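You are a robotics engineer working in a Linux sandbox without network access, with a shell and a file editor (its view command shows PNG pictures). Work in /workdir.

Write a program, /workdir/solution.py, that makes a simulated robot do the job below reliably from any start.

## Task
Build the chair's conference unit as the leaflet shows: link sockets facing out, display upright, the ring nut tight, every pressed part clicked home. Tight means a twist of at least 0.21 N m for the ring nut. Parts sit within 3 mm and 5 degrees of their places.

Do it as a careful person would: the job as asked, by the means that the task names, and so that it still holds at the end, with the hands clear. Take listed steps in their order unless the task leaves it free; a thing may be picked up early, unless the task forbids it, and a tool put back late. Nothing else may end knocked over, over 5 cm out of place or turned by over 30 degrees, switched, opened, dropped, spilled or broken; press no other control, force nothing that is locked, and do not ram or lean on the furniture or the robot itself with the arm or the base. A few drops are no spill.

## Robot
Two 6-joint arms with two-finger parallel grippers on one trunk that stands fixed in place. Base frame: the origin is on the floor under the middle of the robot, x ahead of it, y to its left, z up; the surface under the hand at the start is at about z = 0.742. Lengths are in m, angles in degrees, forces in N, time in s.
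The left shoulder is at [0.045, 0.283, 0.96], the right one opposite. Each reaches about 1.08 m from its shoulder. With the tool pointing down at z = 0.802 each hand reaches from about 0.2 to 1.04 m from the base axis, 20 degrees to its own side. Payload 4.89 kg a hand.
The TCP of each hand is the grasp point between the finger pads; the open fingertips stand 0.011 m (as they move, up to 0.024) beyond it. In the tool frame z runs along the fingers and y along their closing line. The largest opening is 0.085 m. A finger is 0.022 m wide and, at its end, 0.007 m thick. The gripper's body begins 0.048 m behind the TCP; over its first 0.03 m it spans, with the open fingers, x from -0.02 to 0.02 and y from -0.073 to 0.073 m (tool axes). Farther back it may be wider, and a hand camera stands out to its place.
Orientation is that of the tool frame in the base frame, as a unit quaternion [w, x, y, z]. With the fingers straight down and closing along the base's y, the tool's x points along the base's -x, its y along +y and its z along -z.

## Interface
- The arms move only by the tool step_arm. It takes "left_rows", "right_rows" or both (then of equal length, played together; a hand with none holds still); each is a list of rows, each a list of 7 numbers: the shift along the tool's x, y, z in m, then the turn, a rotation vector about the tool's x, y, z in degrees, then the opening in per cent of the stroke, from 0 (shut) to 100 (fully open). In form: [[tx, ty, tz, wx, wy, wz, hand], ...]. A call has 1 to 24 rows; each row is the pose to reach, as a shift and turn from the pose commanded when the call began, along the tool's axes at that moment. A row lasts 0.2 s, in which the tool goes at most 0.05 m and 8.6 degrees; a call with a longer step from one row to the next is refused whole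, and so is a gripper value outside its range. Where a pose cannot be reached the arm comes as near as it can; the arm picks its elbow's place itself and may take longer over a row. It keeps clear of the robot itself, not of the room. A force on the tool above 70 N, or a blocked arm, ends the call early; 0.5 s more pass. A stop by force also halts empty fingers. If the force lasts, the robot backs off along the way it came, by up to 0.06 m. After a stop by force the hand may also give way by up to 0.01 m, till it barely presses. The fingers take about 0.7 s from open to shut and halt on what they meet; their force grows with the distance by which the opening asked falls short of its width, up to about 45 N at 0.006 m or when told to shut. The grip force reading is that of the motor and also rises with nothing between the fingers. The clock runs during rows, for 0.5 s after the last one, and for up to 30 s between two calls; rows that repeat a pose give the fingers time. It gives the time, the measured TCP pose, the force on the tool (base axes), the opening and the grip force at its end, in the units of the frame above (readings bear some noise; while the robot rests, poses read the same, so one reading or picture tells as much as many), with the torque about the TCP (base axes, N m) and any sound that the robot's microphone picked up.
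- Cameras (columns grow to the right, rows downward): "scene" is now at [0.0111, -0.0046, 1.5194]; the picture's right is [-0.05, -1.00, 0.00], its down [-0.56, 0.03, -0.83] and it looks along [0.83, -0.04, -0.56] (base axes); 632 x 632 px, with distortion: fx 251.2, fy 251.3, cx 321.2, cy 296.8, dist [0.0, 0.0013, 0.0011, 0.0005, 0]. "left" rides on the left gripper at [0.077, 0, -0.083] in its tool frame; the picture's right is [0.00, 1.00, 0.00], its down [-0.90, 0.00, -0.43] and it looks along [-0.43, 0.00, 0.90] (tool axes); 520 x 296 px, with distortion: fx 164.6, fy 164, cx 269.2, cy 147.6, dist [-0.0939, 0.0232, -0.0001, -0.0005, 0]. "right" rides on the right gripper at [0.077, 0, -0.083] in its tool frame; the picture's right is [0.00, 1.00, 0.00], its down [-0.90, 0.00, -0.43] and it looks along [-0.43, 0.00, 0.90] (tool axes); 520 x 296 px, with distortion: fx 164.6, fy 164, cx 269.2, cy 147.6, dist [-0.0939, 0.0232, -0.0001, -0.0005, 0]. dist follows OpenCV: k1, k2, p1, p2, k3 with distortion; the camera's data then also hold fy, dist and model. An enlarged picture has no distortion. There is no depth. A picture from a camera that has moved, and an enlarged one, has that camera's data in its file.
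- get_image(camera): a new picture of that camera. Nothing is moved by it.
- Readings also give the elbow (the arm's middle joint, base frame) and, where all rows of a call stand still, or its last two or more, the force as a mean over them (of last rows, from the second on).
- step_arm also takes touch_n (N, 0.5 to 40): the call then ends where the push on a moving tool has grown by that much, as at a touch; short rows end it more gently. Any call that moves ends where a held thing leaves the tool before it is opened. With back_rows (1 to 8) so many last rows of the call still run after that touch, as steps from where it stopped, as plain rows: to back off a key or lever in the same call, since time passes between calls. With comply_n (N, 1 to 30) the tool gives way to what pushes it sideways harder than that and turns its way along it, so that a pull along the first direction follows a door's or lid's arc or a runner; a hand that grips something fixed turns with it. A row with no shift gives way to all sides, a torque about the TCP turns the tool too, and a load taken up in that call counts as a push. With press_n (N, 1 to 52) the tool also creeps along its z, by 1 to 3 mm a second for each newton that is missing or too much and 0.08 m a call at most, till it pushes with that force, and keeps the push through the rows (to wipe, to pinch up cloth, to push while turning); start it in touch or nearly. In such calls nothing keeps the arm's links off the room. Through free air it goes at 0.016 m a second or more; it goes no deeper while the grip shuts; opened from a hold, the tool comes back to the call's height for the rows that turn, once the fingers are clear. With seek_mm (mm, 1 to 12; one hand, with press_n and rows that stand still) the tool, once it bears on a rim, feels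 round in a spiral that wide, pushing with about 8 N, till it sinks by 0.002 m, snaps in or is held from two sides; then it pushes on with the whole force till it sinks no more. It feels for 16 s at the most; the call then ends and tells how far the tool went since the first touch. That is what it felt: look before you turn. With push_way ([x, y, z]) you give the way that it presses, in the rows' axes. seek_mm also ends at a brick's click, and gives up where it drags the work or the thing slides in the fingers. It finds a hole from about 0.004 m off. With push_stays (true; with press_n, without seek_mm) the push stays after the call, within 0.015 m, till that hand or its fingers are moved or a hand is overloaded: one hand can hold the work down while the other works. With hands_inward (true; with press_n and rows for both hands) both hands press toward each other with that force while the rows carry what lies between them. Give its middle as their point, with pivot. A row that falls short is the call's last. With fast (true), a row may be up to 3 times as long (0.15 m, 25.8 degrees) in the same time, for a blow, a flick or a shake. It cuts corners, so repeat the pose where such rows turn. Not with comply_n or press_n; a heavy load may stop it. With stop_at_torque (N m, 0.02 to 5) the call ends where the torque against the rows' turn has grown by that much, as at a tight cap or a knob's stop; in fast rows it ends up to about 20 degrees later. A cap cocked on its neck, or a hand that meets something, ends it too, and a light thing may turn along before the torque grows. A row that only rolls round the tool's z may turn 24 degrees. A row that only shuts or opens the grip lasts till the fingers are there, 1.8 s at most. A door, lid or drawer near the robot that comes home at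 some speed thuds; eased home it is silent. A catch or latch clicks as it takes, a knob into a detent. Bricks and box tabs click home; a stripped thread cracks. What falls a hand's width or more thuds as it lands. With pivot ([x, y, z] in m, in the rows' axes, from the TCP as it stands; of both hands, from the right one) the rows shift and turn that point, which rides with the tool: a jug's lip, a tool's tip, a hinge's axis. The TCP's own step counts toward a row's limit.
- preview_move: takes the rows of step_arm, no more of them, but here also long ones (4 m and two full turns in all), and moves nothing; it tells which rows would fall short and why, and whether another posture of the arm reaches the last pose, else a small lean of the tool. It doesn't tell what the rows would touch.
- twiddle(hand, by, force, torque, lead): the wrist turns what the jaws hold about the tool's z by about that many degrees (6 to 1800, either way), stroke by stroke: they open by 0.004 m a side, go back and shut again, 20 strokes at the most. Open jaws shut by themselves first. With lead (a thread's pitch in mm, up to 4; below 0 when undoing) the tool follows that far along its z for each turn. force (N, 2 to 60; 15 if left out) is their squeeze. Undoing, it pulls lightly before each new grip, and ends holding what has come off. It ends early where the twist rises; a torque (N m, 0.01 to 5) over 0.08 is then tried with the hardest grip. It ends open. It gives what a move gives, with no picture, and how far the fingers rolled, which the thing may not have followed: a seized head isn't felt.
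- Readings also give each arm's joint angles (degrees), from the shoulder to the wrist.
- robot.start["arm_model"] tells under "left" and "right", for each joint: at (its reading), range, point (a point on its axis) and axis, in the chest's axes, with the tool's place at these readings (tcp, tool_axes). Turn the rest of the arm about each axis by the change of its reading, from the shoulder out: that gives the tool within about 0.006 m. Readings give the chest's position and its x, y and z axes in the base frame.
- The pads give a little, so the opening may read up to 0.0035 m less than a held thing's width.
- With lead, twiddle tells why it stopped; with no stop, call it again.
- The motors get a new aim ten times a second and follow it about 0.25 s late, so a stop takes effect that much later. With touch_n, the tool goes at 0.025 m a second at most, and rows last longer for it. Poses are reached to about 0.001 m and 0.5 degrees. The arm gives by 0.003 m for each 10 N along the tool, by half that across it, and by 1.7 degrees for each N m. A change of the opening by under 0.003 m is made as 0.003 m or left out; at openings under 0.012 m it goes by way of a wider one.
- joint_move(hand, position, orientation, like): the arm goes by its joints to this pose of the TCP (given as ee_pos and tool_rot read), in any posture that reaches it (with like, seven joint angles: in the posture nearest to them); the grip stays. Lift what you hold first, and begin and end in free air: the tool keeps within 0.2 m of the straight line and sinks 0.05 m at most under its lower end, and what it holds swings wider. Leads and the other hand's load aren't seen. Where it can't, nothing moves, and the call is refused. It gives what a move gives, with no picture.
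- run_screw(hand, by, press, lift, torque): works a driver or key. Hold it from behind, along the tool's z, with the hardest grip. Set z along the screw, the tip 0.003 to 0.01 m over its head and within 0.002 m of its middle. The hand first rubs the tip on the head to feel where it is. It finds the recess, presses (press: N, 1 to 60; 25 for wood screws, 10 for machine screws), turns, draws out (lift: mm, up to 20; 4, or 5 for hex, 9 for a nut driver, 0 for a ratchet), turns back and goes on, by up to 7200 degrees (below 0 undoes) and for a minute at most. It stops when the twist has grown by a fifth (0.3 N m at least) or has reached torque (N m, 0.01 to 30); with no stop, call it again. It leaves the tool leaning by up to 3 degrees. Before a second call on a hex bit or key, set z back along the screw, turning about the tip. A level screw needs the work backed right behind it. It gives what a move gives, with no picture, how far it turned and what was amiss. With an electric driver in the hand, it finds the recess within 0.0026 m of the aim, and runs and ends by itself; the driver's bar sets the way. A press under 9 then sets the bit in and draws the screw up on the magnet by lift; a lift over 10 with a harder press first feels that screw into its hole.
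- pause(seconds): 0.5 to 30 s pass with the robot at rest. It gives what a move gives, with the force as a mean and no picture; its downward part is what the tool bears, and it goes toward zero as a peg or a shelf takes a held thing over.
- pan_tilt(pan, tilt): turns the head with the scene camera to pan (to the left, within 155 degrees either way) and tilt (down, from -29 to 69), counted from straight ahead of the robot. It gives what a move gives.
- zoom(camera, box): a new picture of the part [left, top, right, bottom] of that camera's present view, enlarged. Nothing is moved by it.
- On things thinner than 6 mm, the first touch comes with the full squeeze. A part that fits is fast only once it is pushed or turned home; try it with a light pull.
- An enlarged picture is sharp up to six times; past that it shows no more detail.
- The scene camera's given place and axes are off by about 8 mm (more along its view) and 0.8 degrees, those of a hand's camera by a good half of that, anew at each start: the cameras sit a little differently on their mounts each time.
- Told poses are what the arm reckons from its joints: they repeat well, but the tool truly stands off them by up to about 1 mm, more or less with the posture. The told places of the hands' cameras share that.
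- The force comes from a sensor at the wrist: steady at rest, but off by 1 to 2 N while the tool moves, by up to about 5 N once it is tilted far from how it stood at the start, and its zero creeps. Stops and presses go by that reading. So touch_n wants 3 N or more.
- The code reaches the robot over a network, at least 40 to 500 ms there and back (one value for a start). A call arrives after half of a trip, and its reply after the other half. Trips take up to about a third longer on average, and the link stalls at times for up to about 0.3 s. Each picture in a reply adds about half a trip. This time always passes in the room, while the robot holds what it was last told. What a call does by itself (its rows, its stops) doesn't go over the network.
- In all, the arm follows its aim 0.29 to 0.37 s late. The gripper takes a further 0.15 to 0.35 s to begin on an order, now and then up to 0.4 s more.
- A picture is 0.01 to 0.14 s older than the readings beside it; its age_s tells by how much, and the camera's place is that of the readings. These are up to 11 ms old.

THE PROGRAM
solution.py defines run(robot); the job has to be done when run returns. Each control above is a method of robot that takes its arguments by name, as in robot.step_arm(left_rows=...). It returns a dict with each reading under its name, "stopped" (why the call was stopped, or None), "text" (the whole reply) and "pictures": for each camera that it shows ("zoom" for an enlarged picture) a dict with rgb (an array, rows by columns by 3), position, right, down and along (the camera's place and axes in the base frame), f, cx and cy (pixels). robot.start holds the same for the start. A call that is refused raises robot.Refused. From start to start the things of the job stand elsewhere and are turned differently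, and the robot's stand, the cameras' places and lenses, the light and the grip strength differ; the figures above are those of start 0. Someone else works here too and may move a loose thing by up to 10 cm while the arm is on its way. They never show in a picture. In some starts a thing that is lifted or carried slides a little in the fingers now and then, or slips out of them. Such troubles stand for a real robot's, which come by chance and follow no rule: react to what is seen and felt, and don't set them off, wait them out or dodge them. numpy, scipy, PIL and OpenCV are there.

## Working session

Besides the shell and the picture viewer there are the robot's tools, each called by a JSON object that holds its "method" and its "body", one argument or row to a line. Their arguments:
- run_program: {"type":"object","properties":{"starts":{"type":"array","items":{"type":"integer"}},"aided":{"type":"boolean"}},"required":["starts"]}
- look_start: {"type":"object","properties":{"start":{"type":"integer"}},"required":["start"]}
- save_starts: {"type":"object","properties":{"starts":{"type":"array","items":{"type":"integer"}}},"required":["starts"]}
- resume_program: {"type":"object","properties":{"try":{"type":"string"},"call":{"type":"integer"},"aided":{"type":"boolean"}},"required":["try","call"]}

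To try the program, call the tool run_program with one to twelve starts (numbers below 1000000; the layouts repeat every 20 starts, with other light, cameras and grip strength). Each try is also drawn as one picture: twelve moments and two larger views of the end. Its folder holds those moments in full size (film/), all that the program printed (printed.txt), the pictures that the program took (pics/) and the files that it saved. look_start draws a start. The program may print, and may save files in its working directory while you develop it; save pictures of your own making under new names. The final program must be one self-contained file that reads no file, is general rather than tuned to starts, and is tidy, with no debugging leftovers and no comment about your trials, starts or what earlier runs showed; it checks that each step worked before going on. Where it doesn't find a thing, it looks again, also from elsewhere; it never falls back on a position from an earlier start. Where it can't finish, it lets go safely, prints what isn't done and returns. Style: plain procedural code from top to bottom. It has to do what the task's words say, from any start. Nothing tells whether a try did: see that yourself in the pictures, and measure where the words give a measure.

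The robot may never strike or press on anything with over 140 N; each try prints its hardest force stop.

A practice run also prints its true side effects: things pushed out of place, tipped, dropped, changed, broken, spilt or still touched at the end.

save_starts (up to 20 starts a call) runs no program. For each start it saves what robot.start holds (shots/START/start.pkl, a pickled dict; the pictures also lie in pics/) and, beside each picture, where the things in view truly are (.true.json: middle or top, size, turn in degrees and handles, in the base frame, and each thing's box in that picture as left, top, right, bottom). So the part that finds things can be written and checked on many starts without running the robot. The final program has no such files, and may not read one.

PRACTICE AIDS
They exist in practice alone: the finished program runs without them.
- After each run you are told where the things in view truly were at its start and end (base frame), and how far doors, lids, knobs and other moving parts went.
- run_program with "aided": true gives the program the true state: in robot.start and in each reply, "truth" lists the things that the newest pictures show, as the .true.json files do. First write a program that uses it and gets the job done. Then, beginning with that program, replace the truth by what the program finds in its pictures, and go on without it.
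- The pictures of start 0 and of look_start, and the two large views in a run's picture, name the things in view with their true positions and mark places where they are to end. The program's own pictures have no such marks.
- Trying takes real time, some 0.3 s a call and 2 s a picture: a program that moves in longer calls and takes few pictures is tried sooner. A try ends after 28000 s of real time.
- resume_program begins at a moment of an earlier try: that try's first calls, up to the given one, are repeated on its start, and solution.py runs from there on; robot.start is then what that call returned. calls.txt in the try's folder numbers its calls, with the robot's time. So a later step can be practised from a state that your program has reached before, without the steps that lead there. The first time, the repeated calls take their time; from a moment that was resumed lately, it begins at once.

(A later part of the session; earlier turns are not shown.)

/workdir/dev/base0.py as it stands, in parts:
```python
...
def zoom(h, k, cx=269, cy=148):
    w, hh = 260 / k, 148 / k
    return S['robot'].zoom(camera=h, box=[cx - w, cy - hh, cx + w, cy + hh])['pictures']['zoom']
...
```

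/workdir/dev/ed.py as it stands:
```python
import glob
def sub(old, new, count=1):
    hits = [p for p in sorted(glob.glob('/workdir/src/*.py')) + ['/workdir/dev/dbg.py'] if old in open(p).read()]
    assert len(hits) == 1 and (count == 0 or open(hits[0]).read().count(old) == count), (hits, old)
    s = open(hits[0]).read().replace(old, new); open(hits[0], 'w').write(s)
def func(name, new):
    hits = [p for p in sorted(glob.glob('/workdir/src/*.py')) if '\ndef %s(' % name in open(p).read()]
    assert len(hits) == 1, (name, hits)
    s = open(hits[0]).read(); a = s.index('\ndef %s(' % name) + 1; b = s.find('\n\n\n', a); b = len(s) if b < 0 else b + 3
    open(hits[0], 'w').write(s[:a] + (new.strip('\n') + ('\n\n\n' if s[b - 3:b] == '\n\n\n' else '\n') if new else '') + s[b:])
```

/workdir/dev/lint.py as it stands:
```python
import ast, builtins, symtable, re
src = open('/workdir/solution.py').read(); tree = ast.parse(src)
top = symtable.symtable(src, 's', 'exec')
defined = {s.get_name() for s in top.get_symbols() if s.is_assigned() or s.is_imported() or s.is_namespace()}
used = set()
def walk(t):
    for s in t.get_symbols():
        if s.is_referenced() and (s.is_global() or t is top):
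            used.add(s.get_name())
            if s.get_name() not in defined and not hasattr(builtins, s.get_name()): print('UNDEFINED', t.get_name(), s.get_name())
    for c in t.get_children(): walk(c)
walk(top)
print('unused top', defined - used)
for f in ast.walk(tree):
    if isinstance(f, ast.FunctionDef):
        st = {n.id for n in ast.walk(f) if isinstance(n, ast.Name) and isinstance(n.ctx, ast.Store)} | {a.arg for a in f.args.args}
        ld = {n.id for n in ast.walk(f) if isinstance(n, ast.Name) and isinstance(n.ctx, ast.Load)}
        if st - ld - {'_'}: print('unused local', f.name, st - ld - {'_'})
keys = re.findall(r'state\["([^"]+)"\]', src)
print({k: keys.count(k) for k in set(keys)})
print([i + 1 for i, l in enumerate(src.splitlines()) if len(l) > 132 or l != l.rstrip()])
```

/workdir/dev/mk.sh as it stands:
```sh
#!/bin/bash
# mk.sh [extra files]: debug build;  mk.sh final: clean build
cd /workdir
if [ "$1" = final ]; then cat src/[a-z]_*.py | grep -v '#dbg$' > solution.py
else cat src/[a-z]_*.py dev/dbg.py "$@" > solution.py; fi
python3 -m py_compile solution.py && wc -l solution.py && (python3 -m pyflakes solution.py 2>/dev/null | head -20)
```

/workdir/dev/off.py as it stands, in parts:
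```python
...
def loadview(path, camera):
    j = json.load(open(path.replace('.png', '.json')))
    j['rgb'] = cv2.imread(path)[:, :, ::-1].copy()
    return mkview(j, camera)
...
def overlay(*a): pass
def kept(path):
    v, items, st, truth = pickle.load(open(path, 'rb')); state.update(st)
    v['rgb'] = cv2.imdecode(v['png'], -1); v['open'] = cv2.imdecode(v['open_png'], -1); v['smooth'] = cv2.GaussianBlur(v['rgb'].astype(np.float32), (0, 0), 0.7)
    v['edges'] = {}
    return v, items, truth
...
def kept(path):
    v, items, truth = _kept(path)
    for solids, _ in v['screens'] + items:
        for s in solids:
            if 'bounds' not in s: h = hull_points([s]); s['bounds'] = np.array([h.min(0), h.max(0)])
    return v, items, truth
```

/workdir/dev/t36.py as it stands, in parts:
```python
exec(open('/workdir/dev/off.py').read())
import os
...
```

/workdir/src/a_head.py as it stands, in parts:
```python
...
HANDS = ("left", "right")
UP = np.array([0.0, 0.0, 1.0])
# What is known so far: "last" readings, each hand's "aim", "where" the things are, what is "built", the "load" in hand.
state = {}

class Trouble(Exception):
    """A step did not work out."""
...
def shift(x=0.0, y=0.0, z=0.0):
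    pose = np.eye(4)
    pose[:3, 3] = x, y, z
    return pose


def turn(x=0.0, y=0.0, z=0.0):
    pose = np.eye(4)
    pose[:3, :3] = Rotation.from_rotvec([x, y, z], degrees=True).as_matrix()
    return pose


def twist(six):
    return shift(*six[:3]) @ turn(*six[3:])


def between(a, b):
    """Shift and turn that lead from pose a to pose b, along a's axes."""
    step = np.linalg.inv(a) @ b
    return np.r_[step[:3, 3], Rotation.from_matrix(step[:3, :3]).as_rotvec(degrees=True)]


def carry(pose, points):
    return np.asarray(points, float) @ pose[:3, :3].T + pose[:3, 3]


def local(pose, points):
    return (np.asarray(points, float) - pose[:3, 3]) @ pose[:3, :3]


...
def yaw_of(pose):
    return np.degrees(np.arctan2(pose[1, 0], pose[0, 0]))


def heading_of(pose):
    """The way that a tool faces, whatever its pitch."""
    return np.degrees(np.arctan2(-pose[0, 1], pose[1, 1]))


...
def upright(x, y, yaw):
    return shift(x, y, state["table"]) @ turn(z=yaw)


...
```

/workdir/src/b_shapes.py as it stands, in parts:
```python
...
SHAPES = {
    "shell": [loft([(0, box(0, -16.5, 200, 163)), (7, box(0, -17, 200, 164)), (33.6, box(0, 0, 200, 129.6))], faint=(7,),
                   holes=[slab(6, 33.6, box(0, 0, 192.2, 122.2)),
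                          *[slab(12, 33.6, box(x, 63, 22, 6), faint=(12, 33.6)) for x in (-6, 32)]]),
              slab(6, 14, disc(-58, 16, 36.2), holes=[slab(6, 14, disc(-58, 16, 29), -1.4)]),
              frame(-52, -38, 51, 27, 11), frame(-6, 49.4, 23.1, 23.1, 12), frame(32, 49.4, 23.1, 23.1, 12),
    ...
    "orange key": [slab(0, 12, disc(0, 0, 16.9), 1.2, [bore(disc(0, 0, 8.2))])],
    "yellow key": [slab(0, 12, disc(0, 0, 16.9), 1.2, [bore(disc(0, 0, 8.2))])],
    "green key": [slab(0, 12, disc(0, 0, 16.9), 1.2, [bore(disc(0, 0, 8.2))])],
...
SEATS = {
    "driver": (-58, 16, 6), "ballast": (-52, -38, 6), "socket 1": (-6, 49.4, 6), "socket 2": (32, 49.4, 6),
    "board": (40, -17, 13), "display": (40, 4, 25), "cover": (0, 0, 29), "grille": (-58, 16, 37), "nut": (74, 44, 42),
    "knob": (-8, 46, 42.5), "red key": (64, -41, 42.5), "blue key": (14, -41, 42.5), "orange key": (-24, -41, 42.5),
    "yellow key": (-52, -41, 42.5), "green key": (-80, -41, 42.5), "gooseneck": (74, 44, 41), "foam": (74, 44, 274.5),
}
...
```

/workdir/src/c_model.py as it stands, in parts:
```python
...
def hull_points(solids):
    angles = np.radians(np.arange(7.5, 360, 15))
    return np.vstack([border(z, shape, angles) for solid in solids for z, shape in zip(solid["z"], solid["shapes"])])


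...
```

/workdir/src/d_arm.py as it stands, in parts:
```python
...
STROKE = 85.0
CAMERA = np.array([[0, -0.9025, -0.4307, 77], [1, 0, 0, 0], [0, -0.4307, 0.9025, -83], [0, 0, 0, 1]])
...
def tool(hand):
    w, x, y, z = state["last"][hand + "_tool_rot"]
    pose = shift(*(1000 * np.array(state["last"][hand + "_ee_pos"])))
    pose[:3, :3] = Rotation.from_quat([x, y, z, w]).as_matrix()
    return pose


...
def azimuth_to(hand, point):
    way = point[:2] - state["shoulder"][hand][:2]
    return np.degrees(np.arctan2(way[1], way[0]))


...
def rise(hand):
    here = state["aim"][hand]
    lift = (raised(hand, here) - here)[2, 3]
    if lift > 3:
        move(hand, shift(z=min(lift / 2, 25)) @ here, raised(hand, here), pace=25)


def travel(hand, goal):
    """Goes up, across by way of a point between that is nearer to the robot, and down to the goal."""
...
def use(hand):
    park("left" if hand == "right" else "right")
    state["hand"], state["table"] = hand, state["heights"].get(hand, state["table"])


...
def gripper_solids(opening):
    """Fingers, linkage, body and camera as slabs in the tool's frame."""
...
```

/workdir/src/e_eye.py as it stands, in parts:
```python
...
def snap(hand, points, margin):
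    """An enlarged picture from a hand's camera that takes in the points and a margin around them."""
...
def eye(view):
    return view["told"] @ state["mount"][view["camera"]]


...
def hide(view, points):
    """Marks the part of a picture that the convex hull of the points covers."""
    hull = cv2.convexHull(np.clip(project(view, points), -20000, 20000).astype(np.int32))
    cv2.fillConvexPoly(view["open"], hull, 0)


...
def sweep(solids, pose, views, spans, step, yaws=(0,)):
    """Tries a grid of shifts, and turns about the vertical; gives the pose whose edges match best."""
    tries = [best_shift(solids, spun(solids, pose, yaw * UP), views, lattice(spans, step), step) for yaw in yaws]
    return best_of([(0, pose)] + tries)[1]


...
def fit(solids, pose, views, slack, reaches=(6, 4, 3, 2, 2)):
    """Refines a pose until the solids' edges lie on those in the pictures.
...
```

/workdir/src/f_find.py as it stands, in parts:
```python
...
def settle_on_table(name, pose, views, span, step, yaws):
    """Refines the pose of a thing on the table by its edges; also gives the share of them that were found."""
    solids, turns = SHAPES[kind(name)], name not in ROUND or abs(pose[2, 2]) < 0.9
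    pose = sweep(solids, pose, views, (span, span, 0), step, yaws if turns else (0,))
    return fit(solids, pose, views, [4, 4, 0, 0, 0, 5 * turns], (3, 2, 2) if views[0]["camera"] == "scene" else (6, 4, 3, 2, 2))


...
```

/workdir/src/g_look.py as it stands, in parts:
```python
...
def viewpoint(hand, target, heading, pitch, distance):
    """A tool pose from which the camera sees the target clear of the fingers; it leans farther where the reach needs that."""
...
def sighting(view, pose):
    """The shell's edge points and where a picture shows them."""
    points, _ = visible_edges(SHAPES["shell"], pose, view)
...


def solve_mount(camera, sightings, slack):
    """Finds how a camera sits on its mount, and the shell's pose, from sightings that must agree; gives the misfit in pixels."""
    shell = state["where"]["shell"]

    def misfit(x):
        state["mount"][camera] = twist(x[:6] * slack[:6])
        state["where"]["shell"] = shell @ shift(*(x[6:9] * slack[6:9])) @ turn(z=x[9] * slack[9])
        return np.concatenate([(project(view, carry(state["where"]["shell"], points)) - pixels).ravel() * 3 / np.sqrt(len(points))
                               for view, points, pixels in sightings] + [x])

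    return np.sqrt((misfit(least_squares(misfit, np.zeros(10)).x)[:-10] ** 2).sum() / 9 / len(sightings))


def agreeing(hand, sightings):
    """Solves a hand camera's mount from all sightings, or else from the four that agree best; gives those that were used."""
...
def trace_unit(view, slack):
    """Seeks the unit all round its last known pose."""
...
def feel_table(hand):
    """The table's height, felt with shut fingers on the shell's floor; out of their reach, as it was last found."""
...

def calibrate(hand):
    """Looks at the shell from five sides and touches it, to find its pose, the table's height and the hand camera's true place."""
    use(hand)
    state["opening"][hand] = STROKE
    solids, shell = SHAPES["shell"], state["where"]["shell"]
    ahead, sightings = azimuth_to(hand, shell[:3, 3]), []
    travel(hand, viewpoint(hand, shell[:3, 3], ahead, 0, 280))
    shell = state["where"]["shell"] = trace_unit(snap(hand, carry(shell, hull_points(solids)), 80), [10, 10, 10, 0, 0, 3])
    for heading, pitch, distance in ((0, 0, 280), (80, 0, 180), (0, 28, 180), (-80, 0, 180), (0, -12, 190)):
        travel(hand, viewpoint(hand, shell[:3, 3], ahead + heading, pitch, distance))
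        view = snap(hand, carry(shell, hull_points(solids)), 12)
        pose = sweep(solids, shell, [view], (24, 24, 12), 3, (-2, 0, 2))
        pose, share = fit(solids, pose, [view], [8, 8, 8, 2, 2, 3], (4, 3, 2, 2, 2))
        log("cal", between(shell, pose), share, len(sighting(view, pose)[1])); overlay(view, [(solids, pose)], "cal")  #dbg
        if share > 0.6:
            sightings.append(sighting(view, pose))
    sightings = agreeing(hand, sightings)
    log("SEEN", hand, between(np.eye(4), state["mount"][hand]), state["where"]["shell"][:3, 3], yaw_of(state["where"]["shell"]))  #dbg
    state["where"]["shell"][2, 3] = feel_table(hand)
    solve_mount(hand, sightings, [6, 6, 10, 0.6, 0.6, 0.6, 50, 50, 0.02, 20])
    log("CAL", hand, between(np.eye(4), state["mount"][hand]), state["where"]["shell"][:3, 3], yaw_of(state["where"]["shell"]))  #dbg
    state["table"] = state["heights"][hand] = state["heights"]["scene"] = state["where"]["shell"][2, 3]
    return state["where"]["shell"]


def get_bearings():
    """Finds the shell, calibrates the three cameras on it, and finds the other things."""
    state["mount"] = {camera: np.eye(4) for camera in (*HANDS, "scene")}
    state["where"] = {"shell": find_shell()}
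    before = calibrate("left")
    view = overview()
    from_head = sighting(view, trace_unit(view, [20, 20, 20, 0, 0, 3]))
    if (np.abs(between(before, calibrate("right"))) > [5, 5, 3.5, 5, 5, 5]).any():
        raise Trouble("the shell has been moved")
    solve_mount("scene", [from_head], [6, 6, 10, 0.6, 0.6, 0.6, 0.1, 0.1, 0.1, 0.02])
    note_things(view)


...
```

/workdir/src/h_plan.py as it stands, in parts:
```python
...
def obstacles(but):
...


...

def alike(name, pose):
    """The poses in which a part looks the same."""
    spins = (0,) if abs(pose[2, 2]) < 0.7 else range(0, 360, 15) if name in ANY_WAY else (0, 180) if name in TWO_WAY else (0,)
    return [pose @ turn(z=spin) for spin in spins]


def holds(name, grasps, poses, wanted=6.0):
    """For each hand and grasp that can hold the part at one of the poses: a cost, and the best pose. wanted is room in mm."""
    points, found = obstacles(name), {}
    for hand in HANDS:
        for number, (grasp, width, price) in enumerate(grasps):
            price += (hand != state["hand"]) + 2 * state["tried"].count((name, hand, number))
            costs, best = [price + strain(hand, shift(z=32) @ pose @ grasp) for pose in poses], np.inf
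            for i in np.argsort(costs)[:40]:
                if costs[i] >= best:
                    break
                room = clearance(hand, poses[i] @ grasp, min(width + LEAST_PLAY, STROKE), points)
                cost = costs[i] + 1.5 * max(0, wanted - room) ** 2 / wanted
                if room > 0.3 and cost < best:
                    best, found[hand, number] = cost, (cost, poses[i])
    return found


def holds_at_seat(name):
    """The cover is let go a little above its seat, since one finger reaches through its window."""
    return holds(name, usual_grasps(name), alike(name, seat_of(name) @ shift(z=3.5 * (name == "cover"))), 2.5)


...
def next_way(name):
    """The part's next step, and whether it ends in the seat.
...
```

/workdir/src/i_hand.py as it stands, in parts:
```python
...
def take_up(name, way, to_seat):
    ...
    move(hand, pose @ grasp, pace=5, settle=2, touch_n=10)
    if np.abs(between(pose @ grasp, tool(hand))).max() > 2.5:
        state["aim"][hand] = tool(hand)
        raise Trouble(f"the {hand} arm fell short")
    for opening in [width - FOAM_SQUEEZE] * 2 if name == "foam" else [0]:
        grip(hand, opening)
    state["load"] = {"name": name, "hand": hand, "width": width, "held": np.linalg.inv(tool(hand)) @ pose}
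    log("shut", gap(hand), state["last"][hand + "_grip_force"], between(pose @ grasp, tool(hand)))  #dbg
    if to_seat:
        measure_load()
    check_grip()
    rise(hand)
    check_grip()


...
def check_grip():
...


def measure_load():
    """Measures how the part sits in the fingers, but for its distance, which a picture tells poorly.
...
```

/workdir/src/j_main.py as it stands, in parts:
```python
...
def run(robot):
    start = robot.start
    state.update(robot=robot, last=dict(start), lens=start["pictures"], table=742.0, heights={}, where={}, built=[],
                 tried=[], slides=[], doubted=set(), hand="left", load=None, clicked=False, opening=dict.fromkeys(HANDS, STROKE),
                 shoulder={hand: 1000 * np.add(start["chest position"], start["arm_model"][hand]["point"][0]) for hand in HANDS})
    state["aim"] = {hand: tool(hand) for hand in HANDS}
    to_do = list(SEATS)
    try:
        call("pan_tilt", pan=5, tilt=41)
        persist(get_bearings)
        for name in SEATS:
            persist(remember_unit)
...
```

```bash
cd /workdir && cat > dev/t37.py <<'EOF'
exec(open('/workdir/dev/off.py').read())
sl = [6, 6, 10, 0.6, 0.6, 0.6, 50, 50, 30, 20]; sz = sl[:8] + [0.02, 20]
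def V(run, n, g=85):
    v = loadview('/workdir/runs/%s/pics/%03d_zoom.png' % (run, n), 'left')
    for solid in gripper_solids(g):
        if solid["shapes"][0, 0] == 0: hide(v, carry(v["tool"], hull_points([solid])))
    return v
for run, shell0, tests in (('035_start504', (872, 144, -83), [(270, 'display', 842, 501, -113), (341, 'grille', 840, -111, 0), (392, 'nut', 816, -23, 0)]),
                    ('035_start518', (871, 231, -80), [(331, 'grille', 849, -5, 0), (119, 'ballast', 931, 64, -68)])):
    nums = sorted(int(p.split('/')[-1][:3]) for p in glob.glob('/workdir/runs/%s/pics/*zoom.png' % run))[8:14]
    state.update(mount={'left': np.eye(4)}, table=742.0, built=[], where={}); state['where']['shell'] = upright(*shell0)
    solids = SHAPES['shell']
    shell = state['where']['shell'] = trace_unit(V(run, nums[0]), [10, 10, 10, 0, 0, 3])
    S = []
    for n in nums[1:]:
        view = V(run, n)
        pose, share = fit(solids, sweep(solids, shell, [view], (24, 24, 12), 3, (-2, 0, 2)), [view], [8, 8, 8, 2, 2, 3], (4, 3, 2, 2, 2))
        print(n, between(shell, pose), round(share, 2)); S.append(sighting(view, pose))
    def report(tag, S):
        m = solve_mount('left', S, sl); z = state['where']['shell'][2, 3]
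        for zz in (740.8, 741.8, 742.8):
            state['table'] = state['where']['shell'][2, 3] = zz; solve_mount('left', S, sz)
            print(tag, '%.2f %.1f' % (m, z), zz, between(np.eye(4), state['mount']['left']), [round(settle_on_table(name, upright(x, y, yaw), [V(run, n, 60)], 13, 0.8, np.arange(-6, 7, 1.5))[1], 2) for n, name, x, y, yaw in tests])
    report('all', S)
    report('as run', agreeing('left', S))
    solve_mount('left', min(combinations(S, 4), key=lambda f: solve_mount('left', f, sl)), sl)
    S2 = []
    for v, _, _ in S:
        pose, share = fit(solids, sweep(solids, state['where']['shell'], [v], (3, 3, 2), 1), [v], [3, 3, 3, 1, 1, 1], (4, 3, 2, 2, 2))
        S2.append(sighting(v, pose)); print(round(share, 2), end=' ')
    print(); report('refit', S2)
EOF
export OMP_NUM_THREADS=1; python3 dev/t37.py
```

```text
17 [ 0.27 -0.16 -0.05 -0.82 -0.48 -0.22] 0.91
20 [-1.67 -0.08  0.16  0.14 -0.5  -0.12] 0.84
24 [-0.51 -0.13 -1.62 -0.49 -0.45 -0.45] 0.75
28 [ 0.64  0.09 -0.06 -0.98  0.43 -0.17] 0.92
32 [-0.56  0.99  0.3  -0.73 -0.35 -0.16] 0.9
all 0.65 743.9 740.8 [-1.88 -5.49  4.85 -0.54  0.42  0.25] [0.63, 0.58, 0.65]
all 0.65 743.9 741.8 [-1.9  -4.72  4.05 -0.45  0.43  0.24] [0.67, 0.61, 0.66]
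all 0.65 743.9 742.8 [-1.93 -3.96  3.26 -0.37  0.43  0.24] [0.75, 0.66, 0.7]
as run 0.65 743.9 740.8 [-1.88 -5.49  4.85 -0.54  0.42  0.25] [0.63, 0.58, 0.65]
as run 0.65 743.9 741.8 [-1.9  -4.72  4.05 -0.45  0.43  0.24] [0.67, 0.61, 0.66]
as run 0.65 743.9 742.8 [-1.93 -3.96  3.26 -0.37  0.43  0.24] [0.75, 0.67, 0.7]
0.91 0.85 0.87 0.91 0.9 
refit 0.19 742.8 740.8 [-2.69 -5.6   5.51 -0.5   0.65  0.03] [0.92, 0.84, 0.81]
refit 0.19 742.8 741.8 [-2.71 -4.83  4.71 -0.42  0.66  0.04] [0.94, 0.91, 0.77]
refit 0.19 742.8 742.8 [-2.73 -4.06  3.91 -0.33  0.66  0.05] [0.94, 0.91, 0.75]
17 [-0.05 -0.15  0.09 -0.41  0.17  0.04] 0.87
20 [ 2.42  0.84  0.14 -0.49  0.11  0.14] 0.86
24 [-1.81 -3.87 -1.78 -0.36  0.33  0.15] 0.89
26 [-0.95  2.19  0.04 -0.46  0.05  0.05] 0.93
30 [ 0.79  1.56  0.53 -0.38  0.21 -0.02] 0.88
all 0.21 742.4 740.8 [ 0.05 -4.47 10.77 -0.37  0.02 -0.16] [0.75, 0.9]
all 0.21 742.4 741.8 [ 0.03 -3.71 10.   -0.28  0.02 -0.16] [0.81, 0.92]
all 0.21 742.4 742.8 [ 0.02 -2.96  9.22 -0.19  0.03 -0.16] [0.89, 0.9]
as run 0.21 742.4 740.8 [ 0.05 -4.47 10.77 -0.37  0.02 -0.16] [0.75, 0.9]
as run 0.21 742.4 741.8 [ 0.03 -3.71 10.   -0.28  0.02 -0.16] [0.81, 0.92]
as run 0.21 742.4 742.8 [ 0.02 -2.96  9.22 -0.19  0.03 -0.16] [0.89, 0.9]
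0.87 0.87 0.88 0.93 0.89 
refit 0.19 742.4 740.8 [ 0.06 -4.47 10.78 -0.36  0.02 -0.17] [0.75, 0.92]
refit 0.19 742.4 741.8 [ 0.05 -3.71 10.   -0.28  0.02 -0.16] [0.81, 0.92]
refit 0.19 742.4 742.8 [ 0.03 -2.95  9.22 -0.19  0.02 -0.16] [0.9, 0.9]
```

```bash
cd /workdir && python3 - <<'EOF'
exec(open('dev/ed.py').read())
func('agreeing', '''def sight_shell(views, span):
    """Sightings from those pictures that show the shell within that span of its known pose."""
    solids, shell, found = SHAPES["shell"], state["where"]["shell"], []
    for view in views:
        pose = sweep(solids, shell, [view], (span, span, span / 2), span / 8, (-span / 12, 0, span / 12))
        pose, share = fit(solids, pose, [view], [8, 8, 8, 2, 2, 3], (4, 3, 2, 2, 2))
        log("cal", between(shell, pose), share)  #dbg
        if share > 0.6:
            found.append(sighting(view, pose))
    if len(found) < 4:
        raise Trouble("the shell is not where it was seen")
    return found


def agreeing_sightings(hand, views):
    """Solves a hand camera's mount from the four pictures that agree best, and then from all of them, traced anew."""
    def misfit(chosen):
        return solve_mount(hand, chosen, [50, 50, 30, 20])

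    misfit(min(combinations(sight_shell(views, 24), 4), key=misfit))
    sightings = sight_shell(views, 4)
    log("MISFIT", hand, len(sightings), misfit(sightings))  #dbg
    if misfit(sightings) > 1.2:
        raise Trouble("the views of the shell do not agree")
    return sightings
''')
sub('''def solve_mount(camera, sightings, slack):
    """Finds how a camera sits on its mount, and the shell's pose, from sightings that must agree; gives the misfit in pixels."""
''','''def solve_mount(camera, sightings, slack):
    """Finds how a camera sits on its mount, and the shell's pose, from sightings that must agree; gives the misfit in pixels.

    slack tells how far the shell may be expected to shift along x, y and z, and to turn.
    """
''')
sub('''twist(x[:6] * slack[:6])''','''twist(x[:6] * [6, 6, 10, 0.6, 0.6, 0.6])''')
sub('''shift(*(x[6:9] * slack[6:9])) @ turn(z=x[9] * slack[9])''','''shift(*(x[6:9] * slack[:3])) @ turn(z=x[9] * slack[3])''')
sub('''[6, 6, 10, 0.6, 0.6, 0.6, 0.1, 0.1, 0.1, 0.02]''','''[0.1, 0.1, 0.1, 0.02]''')
func('calibrate', '''def calibrate(hand):
    """Looks at the shell from five sides and touches it, to find its pose, the table's height and the hand camera's true place."""
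    use(hand)
    state["opening"][hand] = STROKE
    corners, shell = hull_points(SHAPES["shell"]), state["where"]["shell"]
    ahead, views = azimuth_to(hand, shell[:3, 3]), []
    travel(hand, viewpoint(hand, shell[:3, 3], ahead, 0, 280))
    shell = state["where"]["shell"] = trace_unit(snap(hand, carry(shell, corners), 80), [10, 10, 10, 0, 0, 3])
    for heading, pitch, distance in ((0, 0, 280), (80, 0, 180), (0, 28, 180), (-80, 0, 180), (0, -12, 190)):
        travel(hand, viewpoint(hand, shell[:3, 3], ahead + heading, pitch, distance))
        views.append(snap(hand, carry(shell, corners), 12))
        overlay(views[-1], [(SHAPES["shell"], shell)], "cal")  #dbg
    sightings = agreeing_sightings(hand, views)
    log("SEEN", hand, between(np.eye(4), state["mount"][hand]), state["where"]["shell"][:3, 3], yaw_of(state["where"]["shell"]))  #dbg
    state["where"]["shell"][2, 3] = feel_table(hand)
    solve_mount(hand, sightings, [50, 50, 0.02, 20])
    log("CAL", hand, between(np.eye(4), state["mount"][hand]), state["where"]["shell"][:3, 3], yaw_of(state["where"]["shell"]))  #dbg
    state["table"] = state["heights"][hand] = state["heights"]["scene"] = state["where"]["shell"][2, 3]
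    return state["where"]["shell"]
''')
sub('''    state["mount"] = {camera: np.eye(4) for camera in (*HANDS, "scene")}
''','''    state.update(table=ROUGH_TABLE, heights={}, mount={camera: np.eye(4) for camera in (*HANDS, "scene")})
''')
sub('''table=742.0, heights={}, where={}, built=[],
                 tried=[], slides=[], doubted=set(), hand''','''table=ROUGH_TABLE, built=[], tried=[], slides=[],
                 doubted=set(), hand''')
sub('''UP = np.array([0.0, 0.0, 1.0])
''','''UP = np.array([0.0, 0.0, 1.0])
ROUGH_TABLE = 742.0
''')
sub('''    if to_seat:
        measure_load()
    check_grip()
    rise(hand)''','''    if to_seat and not view_blocked(tool(hand), obstacles(name)):
        measure_load()
    check_grip()
    rise(hand)''')
sub('''def alike(name, pose):''','''def view_blocked(pose, points):
    """Whether any of the points lie between the hand's camera and its fingertips."""
    way = CAMERA[:3, 3] - [0, 0, 20]
    near = local(pose, points) - [0, 0, 20]
    share = np.clip(near @ way / (way @ way), 0.15, 1)
    return np.linalg.norm(near - share[:, None] * way, axis=1).min() < 6


def alike(name, pose):''')
sub('''                cost = costs[i] + 1.5 * max(0, wanted - room) ** 2 / wanted
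''','''                cost = costs[i] + 1.5 * max(0, wanted - room) ** 2 / wanted
                cost += 3 * (not in_seat and view_blocked(poses[i] @ grasp, points))
''')
sub('''def holds(name, grasps, poses, wanted=6.0):
    """For each hand and grasp that can hold the part at one of the poses: a cost, and the best pose. wanted is room in mm."""
    points, found = obstacles(name), {}
''','''def holds(name, grasps, poses, in_seat=False):
    """For each hand and grasp that can hold the part at one of the poses: a cost, and the best pose."""
    points, wanted, found = obstacles(name), 2.5 if in_seat else 6, {}
''')
sub('''shift(z=3.5 * (name == "cover"))), 2.5)''','''shift(z=3.5 * (name == "cover"))), in_seat=True)''')
EOF
cat > dev/t38.py <<'EOF'
exec(open('/workdir/dev/off.py').read())
import os, time
M = []
def log(*a):
    if a[0] == 'MISFIT': M.append(a[2:])
out = []; t0 = time.process_time()
for run in sorted(glob.glob('/workdir/runs/02[4-7]_*') + glob.glob('/workdir/runs/03[1-6]_*')):
    files = sorted(glob.glob(run + '/v_*_cal.pkl'))
    for k in range(0, len(files) - 4, 5):
        views = [kept(f)[0] for f in files[k:k + 5]]
        try:
            agreeing_sightings(views[0]['camera'], views); out.append((M[-1][1], state['where']['shell'][2, 3]))
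            if M[-1][0] < 5 or M[-1][1] > 0.45: print(run[-12:], views[0]['camera'], M[-1][0], '%.2f' % M[-1][1], state['where']['shell'][:3, 3])
        except Trouble as t: print(run[-12:], views[0]['camera'], t)
print(len(out), np.percentile(out, [0, 5, 50, 95, 100], axis=0).T, (time.process_time() - t0) / len(out))
EOF
export OMP_NUM_THREADS=1; bash dev/mk.sh final; python3 dev/lint.py | grep -v "^{"; python3 dev/t38.py
```

```text
1878 solution.py
unused top {'run'}
[]
024_start106 left the shell is not where it was seen
024_start107 right 5 0.53 [842.29 384.91 744.54]
025_start110 left the shell is not where it was seen
027_start127 right 5 0.68 [841.68 385.68 744.67]
027_start135 right 5 0.50 [881.84 155.52 742.59]
032_start135 right 4 0.23 [897.84 171.62 742.59]
032_start135 right 5 0.47 [898.13 171.22 742.72]
032_start204 left the shell is not where it was seen
033_start302 right 5 0.60 [849.73 134.59 742.55]
033_start307 right the views of the shell do not agree
033_start318 right 5 0.61 [870.16 232.2  742.09]
139 [[  0.18   0.2    0.27   0.44   0.68]
 [740.69 741.12 742.4  743.48 745.34]] 1.8710098425395685
```

```bash
cd /workdir && cat > dev/t39.py <<'EOF'
exec(open('/workdir/dev/off.py').read())
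import time
real = view_blocked; seen = set()
for run in sorted(glob.glob('/workdir/runs/02[4-6]_*')):
    lay = int(run.split('start')[1]) % 20
    if lay in seen: continue
    seen.add(lay)
    v, items, _ = kept(sorted(glob.glob(run + '/v_*_things.pkl'))[0])
    state.update(overview=v, tried=[], built=[]); out = []; t0 = time.process_time()
    for name in SEATS:
        if name in state['where']:
            view_blocked = lambda *a: False
            a, _ = next_way(name)
            if real(a['start'] @ a['grasp'], obstacles(name)):
                view_blocked = real
                b, _ = next_way(name)
                out.append((name, a['hand'][0], a['number'], round(float(a['cost']), 1), b['hand'][0], b['number'], round(float(b['cost']), 1), bool(real(b['start'] @ b['grasp'], obstacles(name)))))
            state['hand'] = a['hand']; del state['where'][name]
        state['built'].append(name)
    print(lay, out, round(time.process_time() - t0), flush=True)
EOF
export OMP_NUM_THREADS=1; python3 dev/t39.py
```

```text
0 [] 3
1 [] 3
2 [] 3
3 [] 3
4 [] 3
5 [] 3
6 [] 3
7 [] 2
8 [] 3
9 [] 2
10 [('ballast', 'r', 4, 2.5, 'r', 3, 2.7, False)] 3
11 [] 3
12 [] 25
13 [] 3
14 [] 3
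15 [] 3
16 [] 9
17 [] 2
18 [] 9
19 [] 3
```

```bash
cd /workdir && cat > dev/t40.py <<'EOF'
exec(open('/workdir/dev/off.py').read())
real = view_blocked
v, items, _ = kept(sorted(glob.glob('/workdir/runs/024_start106/v_*_things.pkl'))[0])
names = list(SEATS); done = names[:names.index('yellow key')]
state.update(overview=v, tried=[], built=done, hand='right')
for n in done: state['where'].pop(n, None)
f = state['where']['foam']
for d in (32, 40, 50):
    for ang in (0, 15, 30, 45):
        state['where']['yellow key'] = upright(f[0, 3] + d * np.cos(np.radians(ang)), f[1, 3] + d * np.sin(np.radians(ang)), -90); o = []
        for view_blocked in (lambda *a: False, real):
            a, _ = next_way('yellow key'); o.append((a['hand'][0], a['number'], round(heading_of(a['start'] @ a['grasp'])), bool(real(a['start'] @ a['grasp'], obstacles('yellow key')))))
        print(d, ang, o)
EOF
export OMP_NUM_THREADS=1; python3 dev/t40.py; bash dev/mk.sh final; cp -r src old/src_037
```

```text
32 0 [('r', 4, 0, True), ('r', 4, 0, True)]
32 15 [('r', 3, 15, True), ('r', 3, 15, True)]
32 30 [('r', 3, 30, True), ('r', 3, 30, True)]
32 45 [('r', 3, 45, True), ('r', 3, -120, False)]
40 0 [('r', 4, 0, True), ('r', 4, 0, True)]
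40 15 [('r', 4, 15, True), ('r', 4, 15, True)]
40 30 [('r', 4, 30, True), ('r', 4, -120, False)]
40 45 [('r', 4, 45, True), ('r', 4, -105, False)]
50 0 [('r', 4, 0, True), ('r', 3, -15, False)]
50 15 [('r', 4, 0, True), ('r', 3, 0, False)]
50 30 [('r', 4, 15, True), ('r', 3, 0, False)]
50 45 [('r', 4, 30, True), ('r', 4, -45, False)]
1878 solution.py
```

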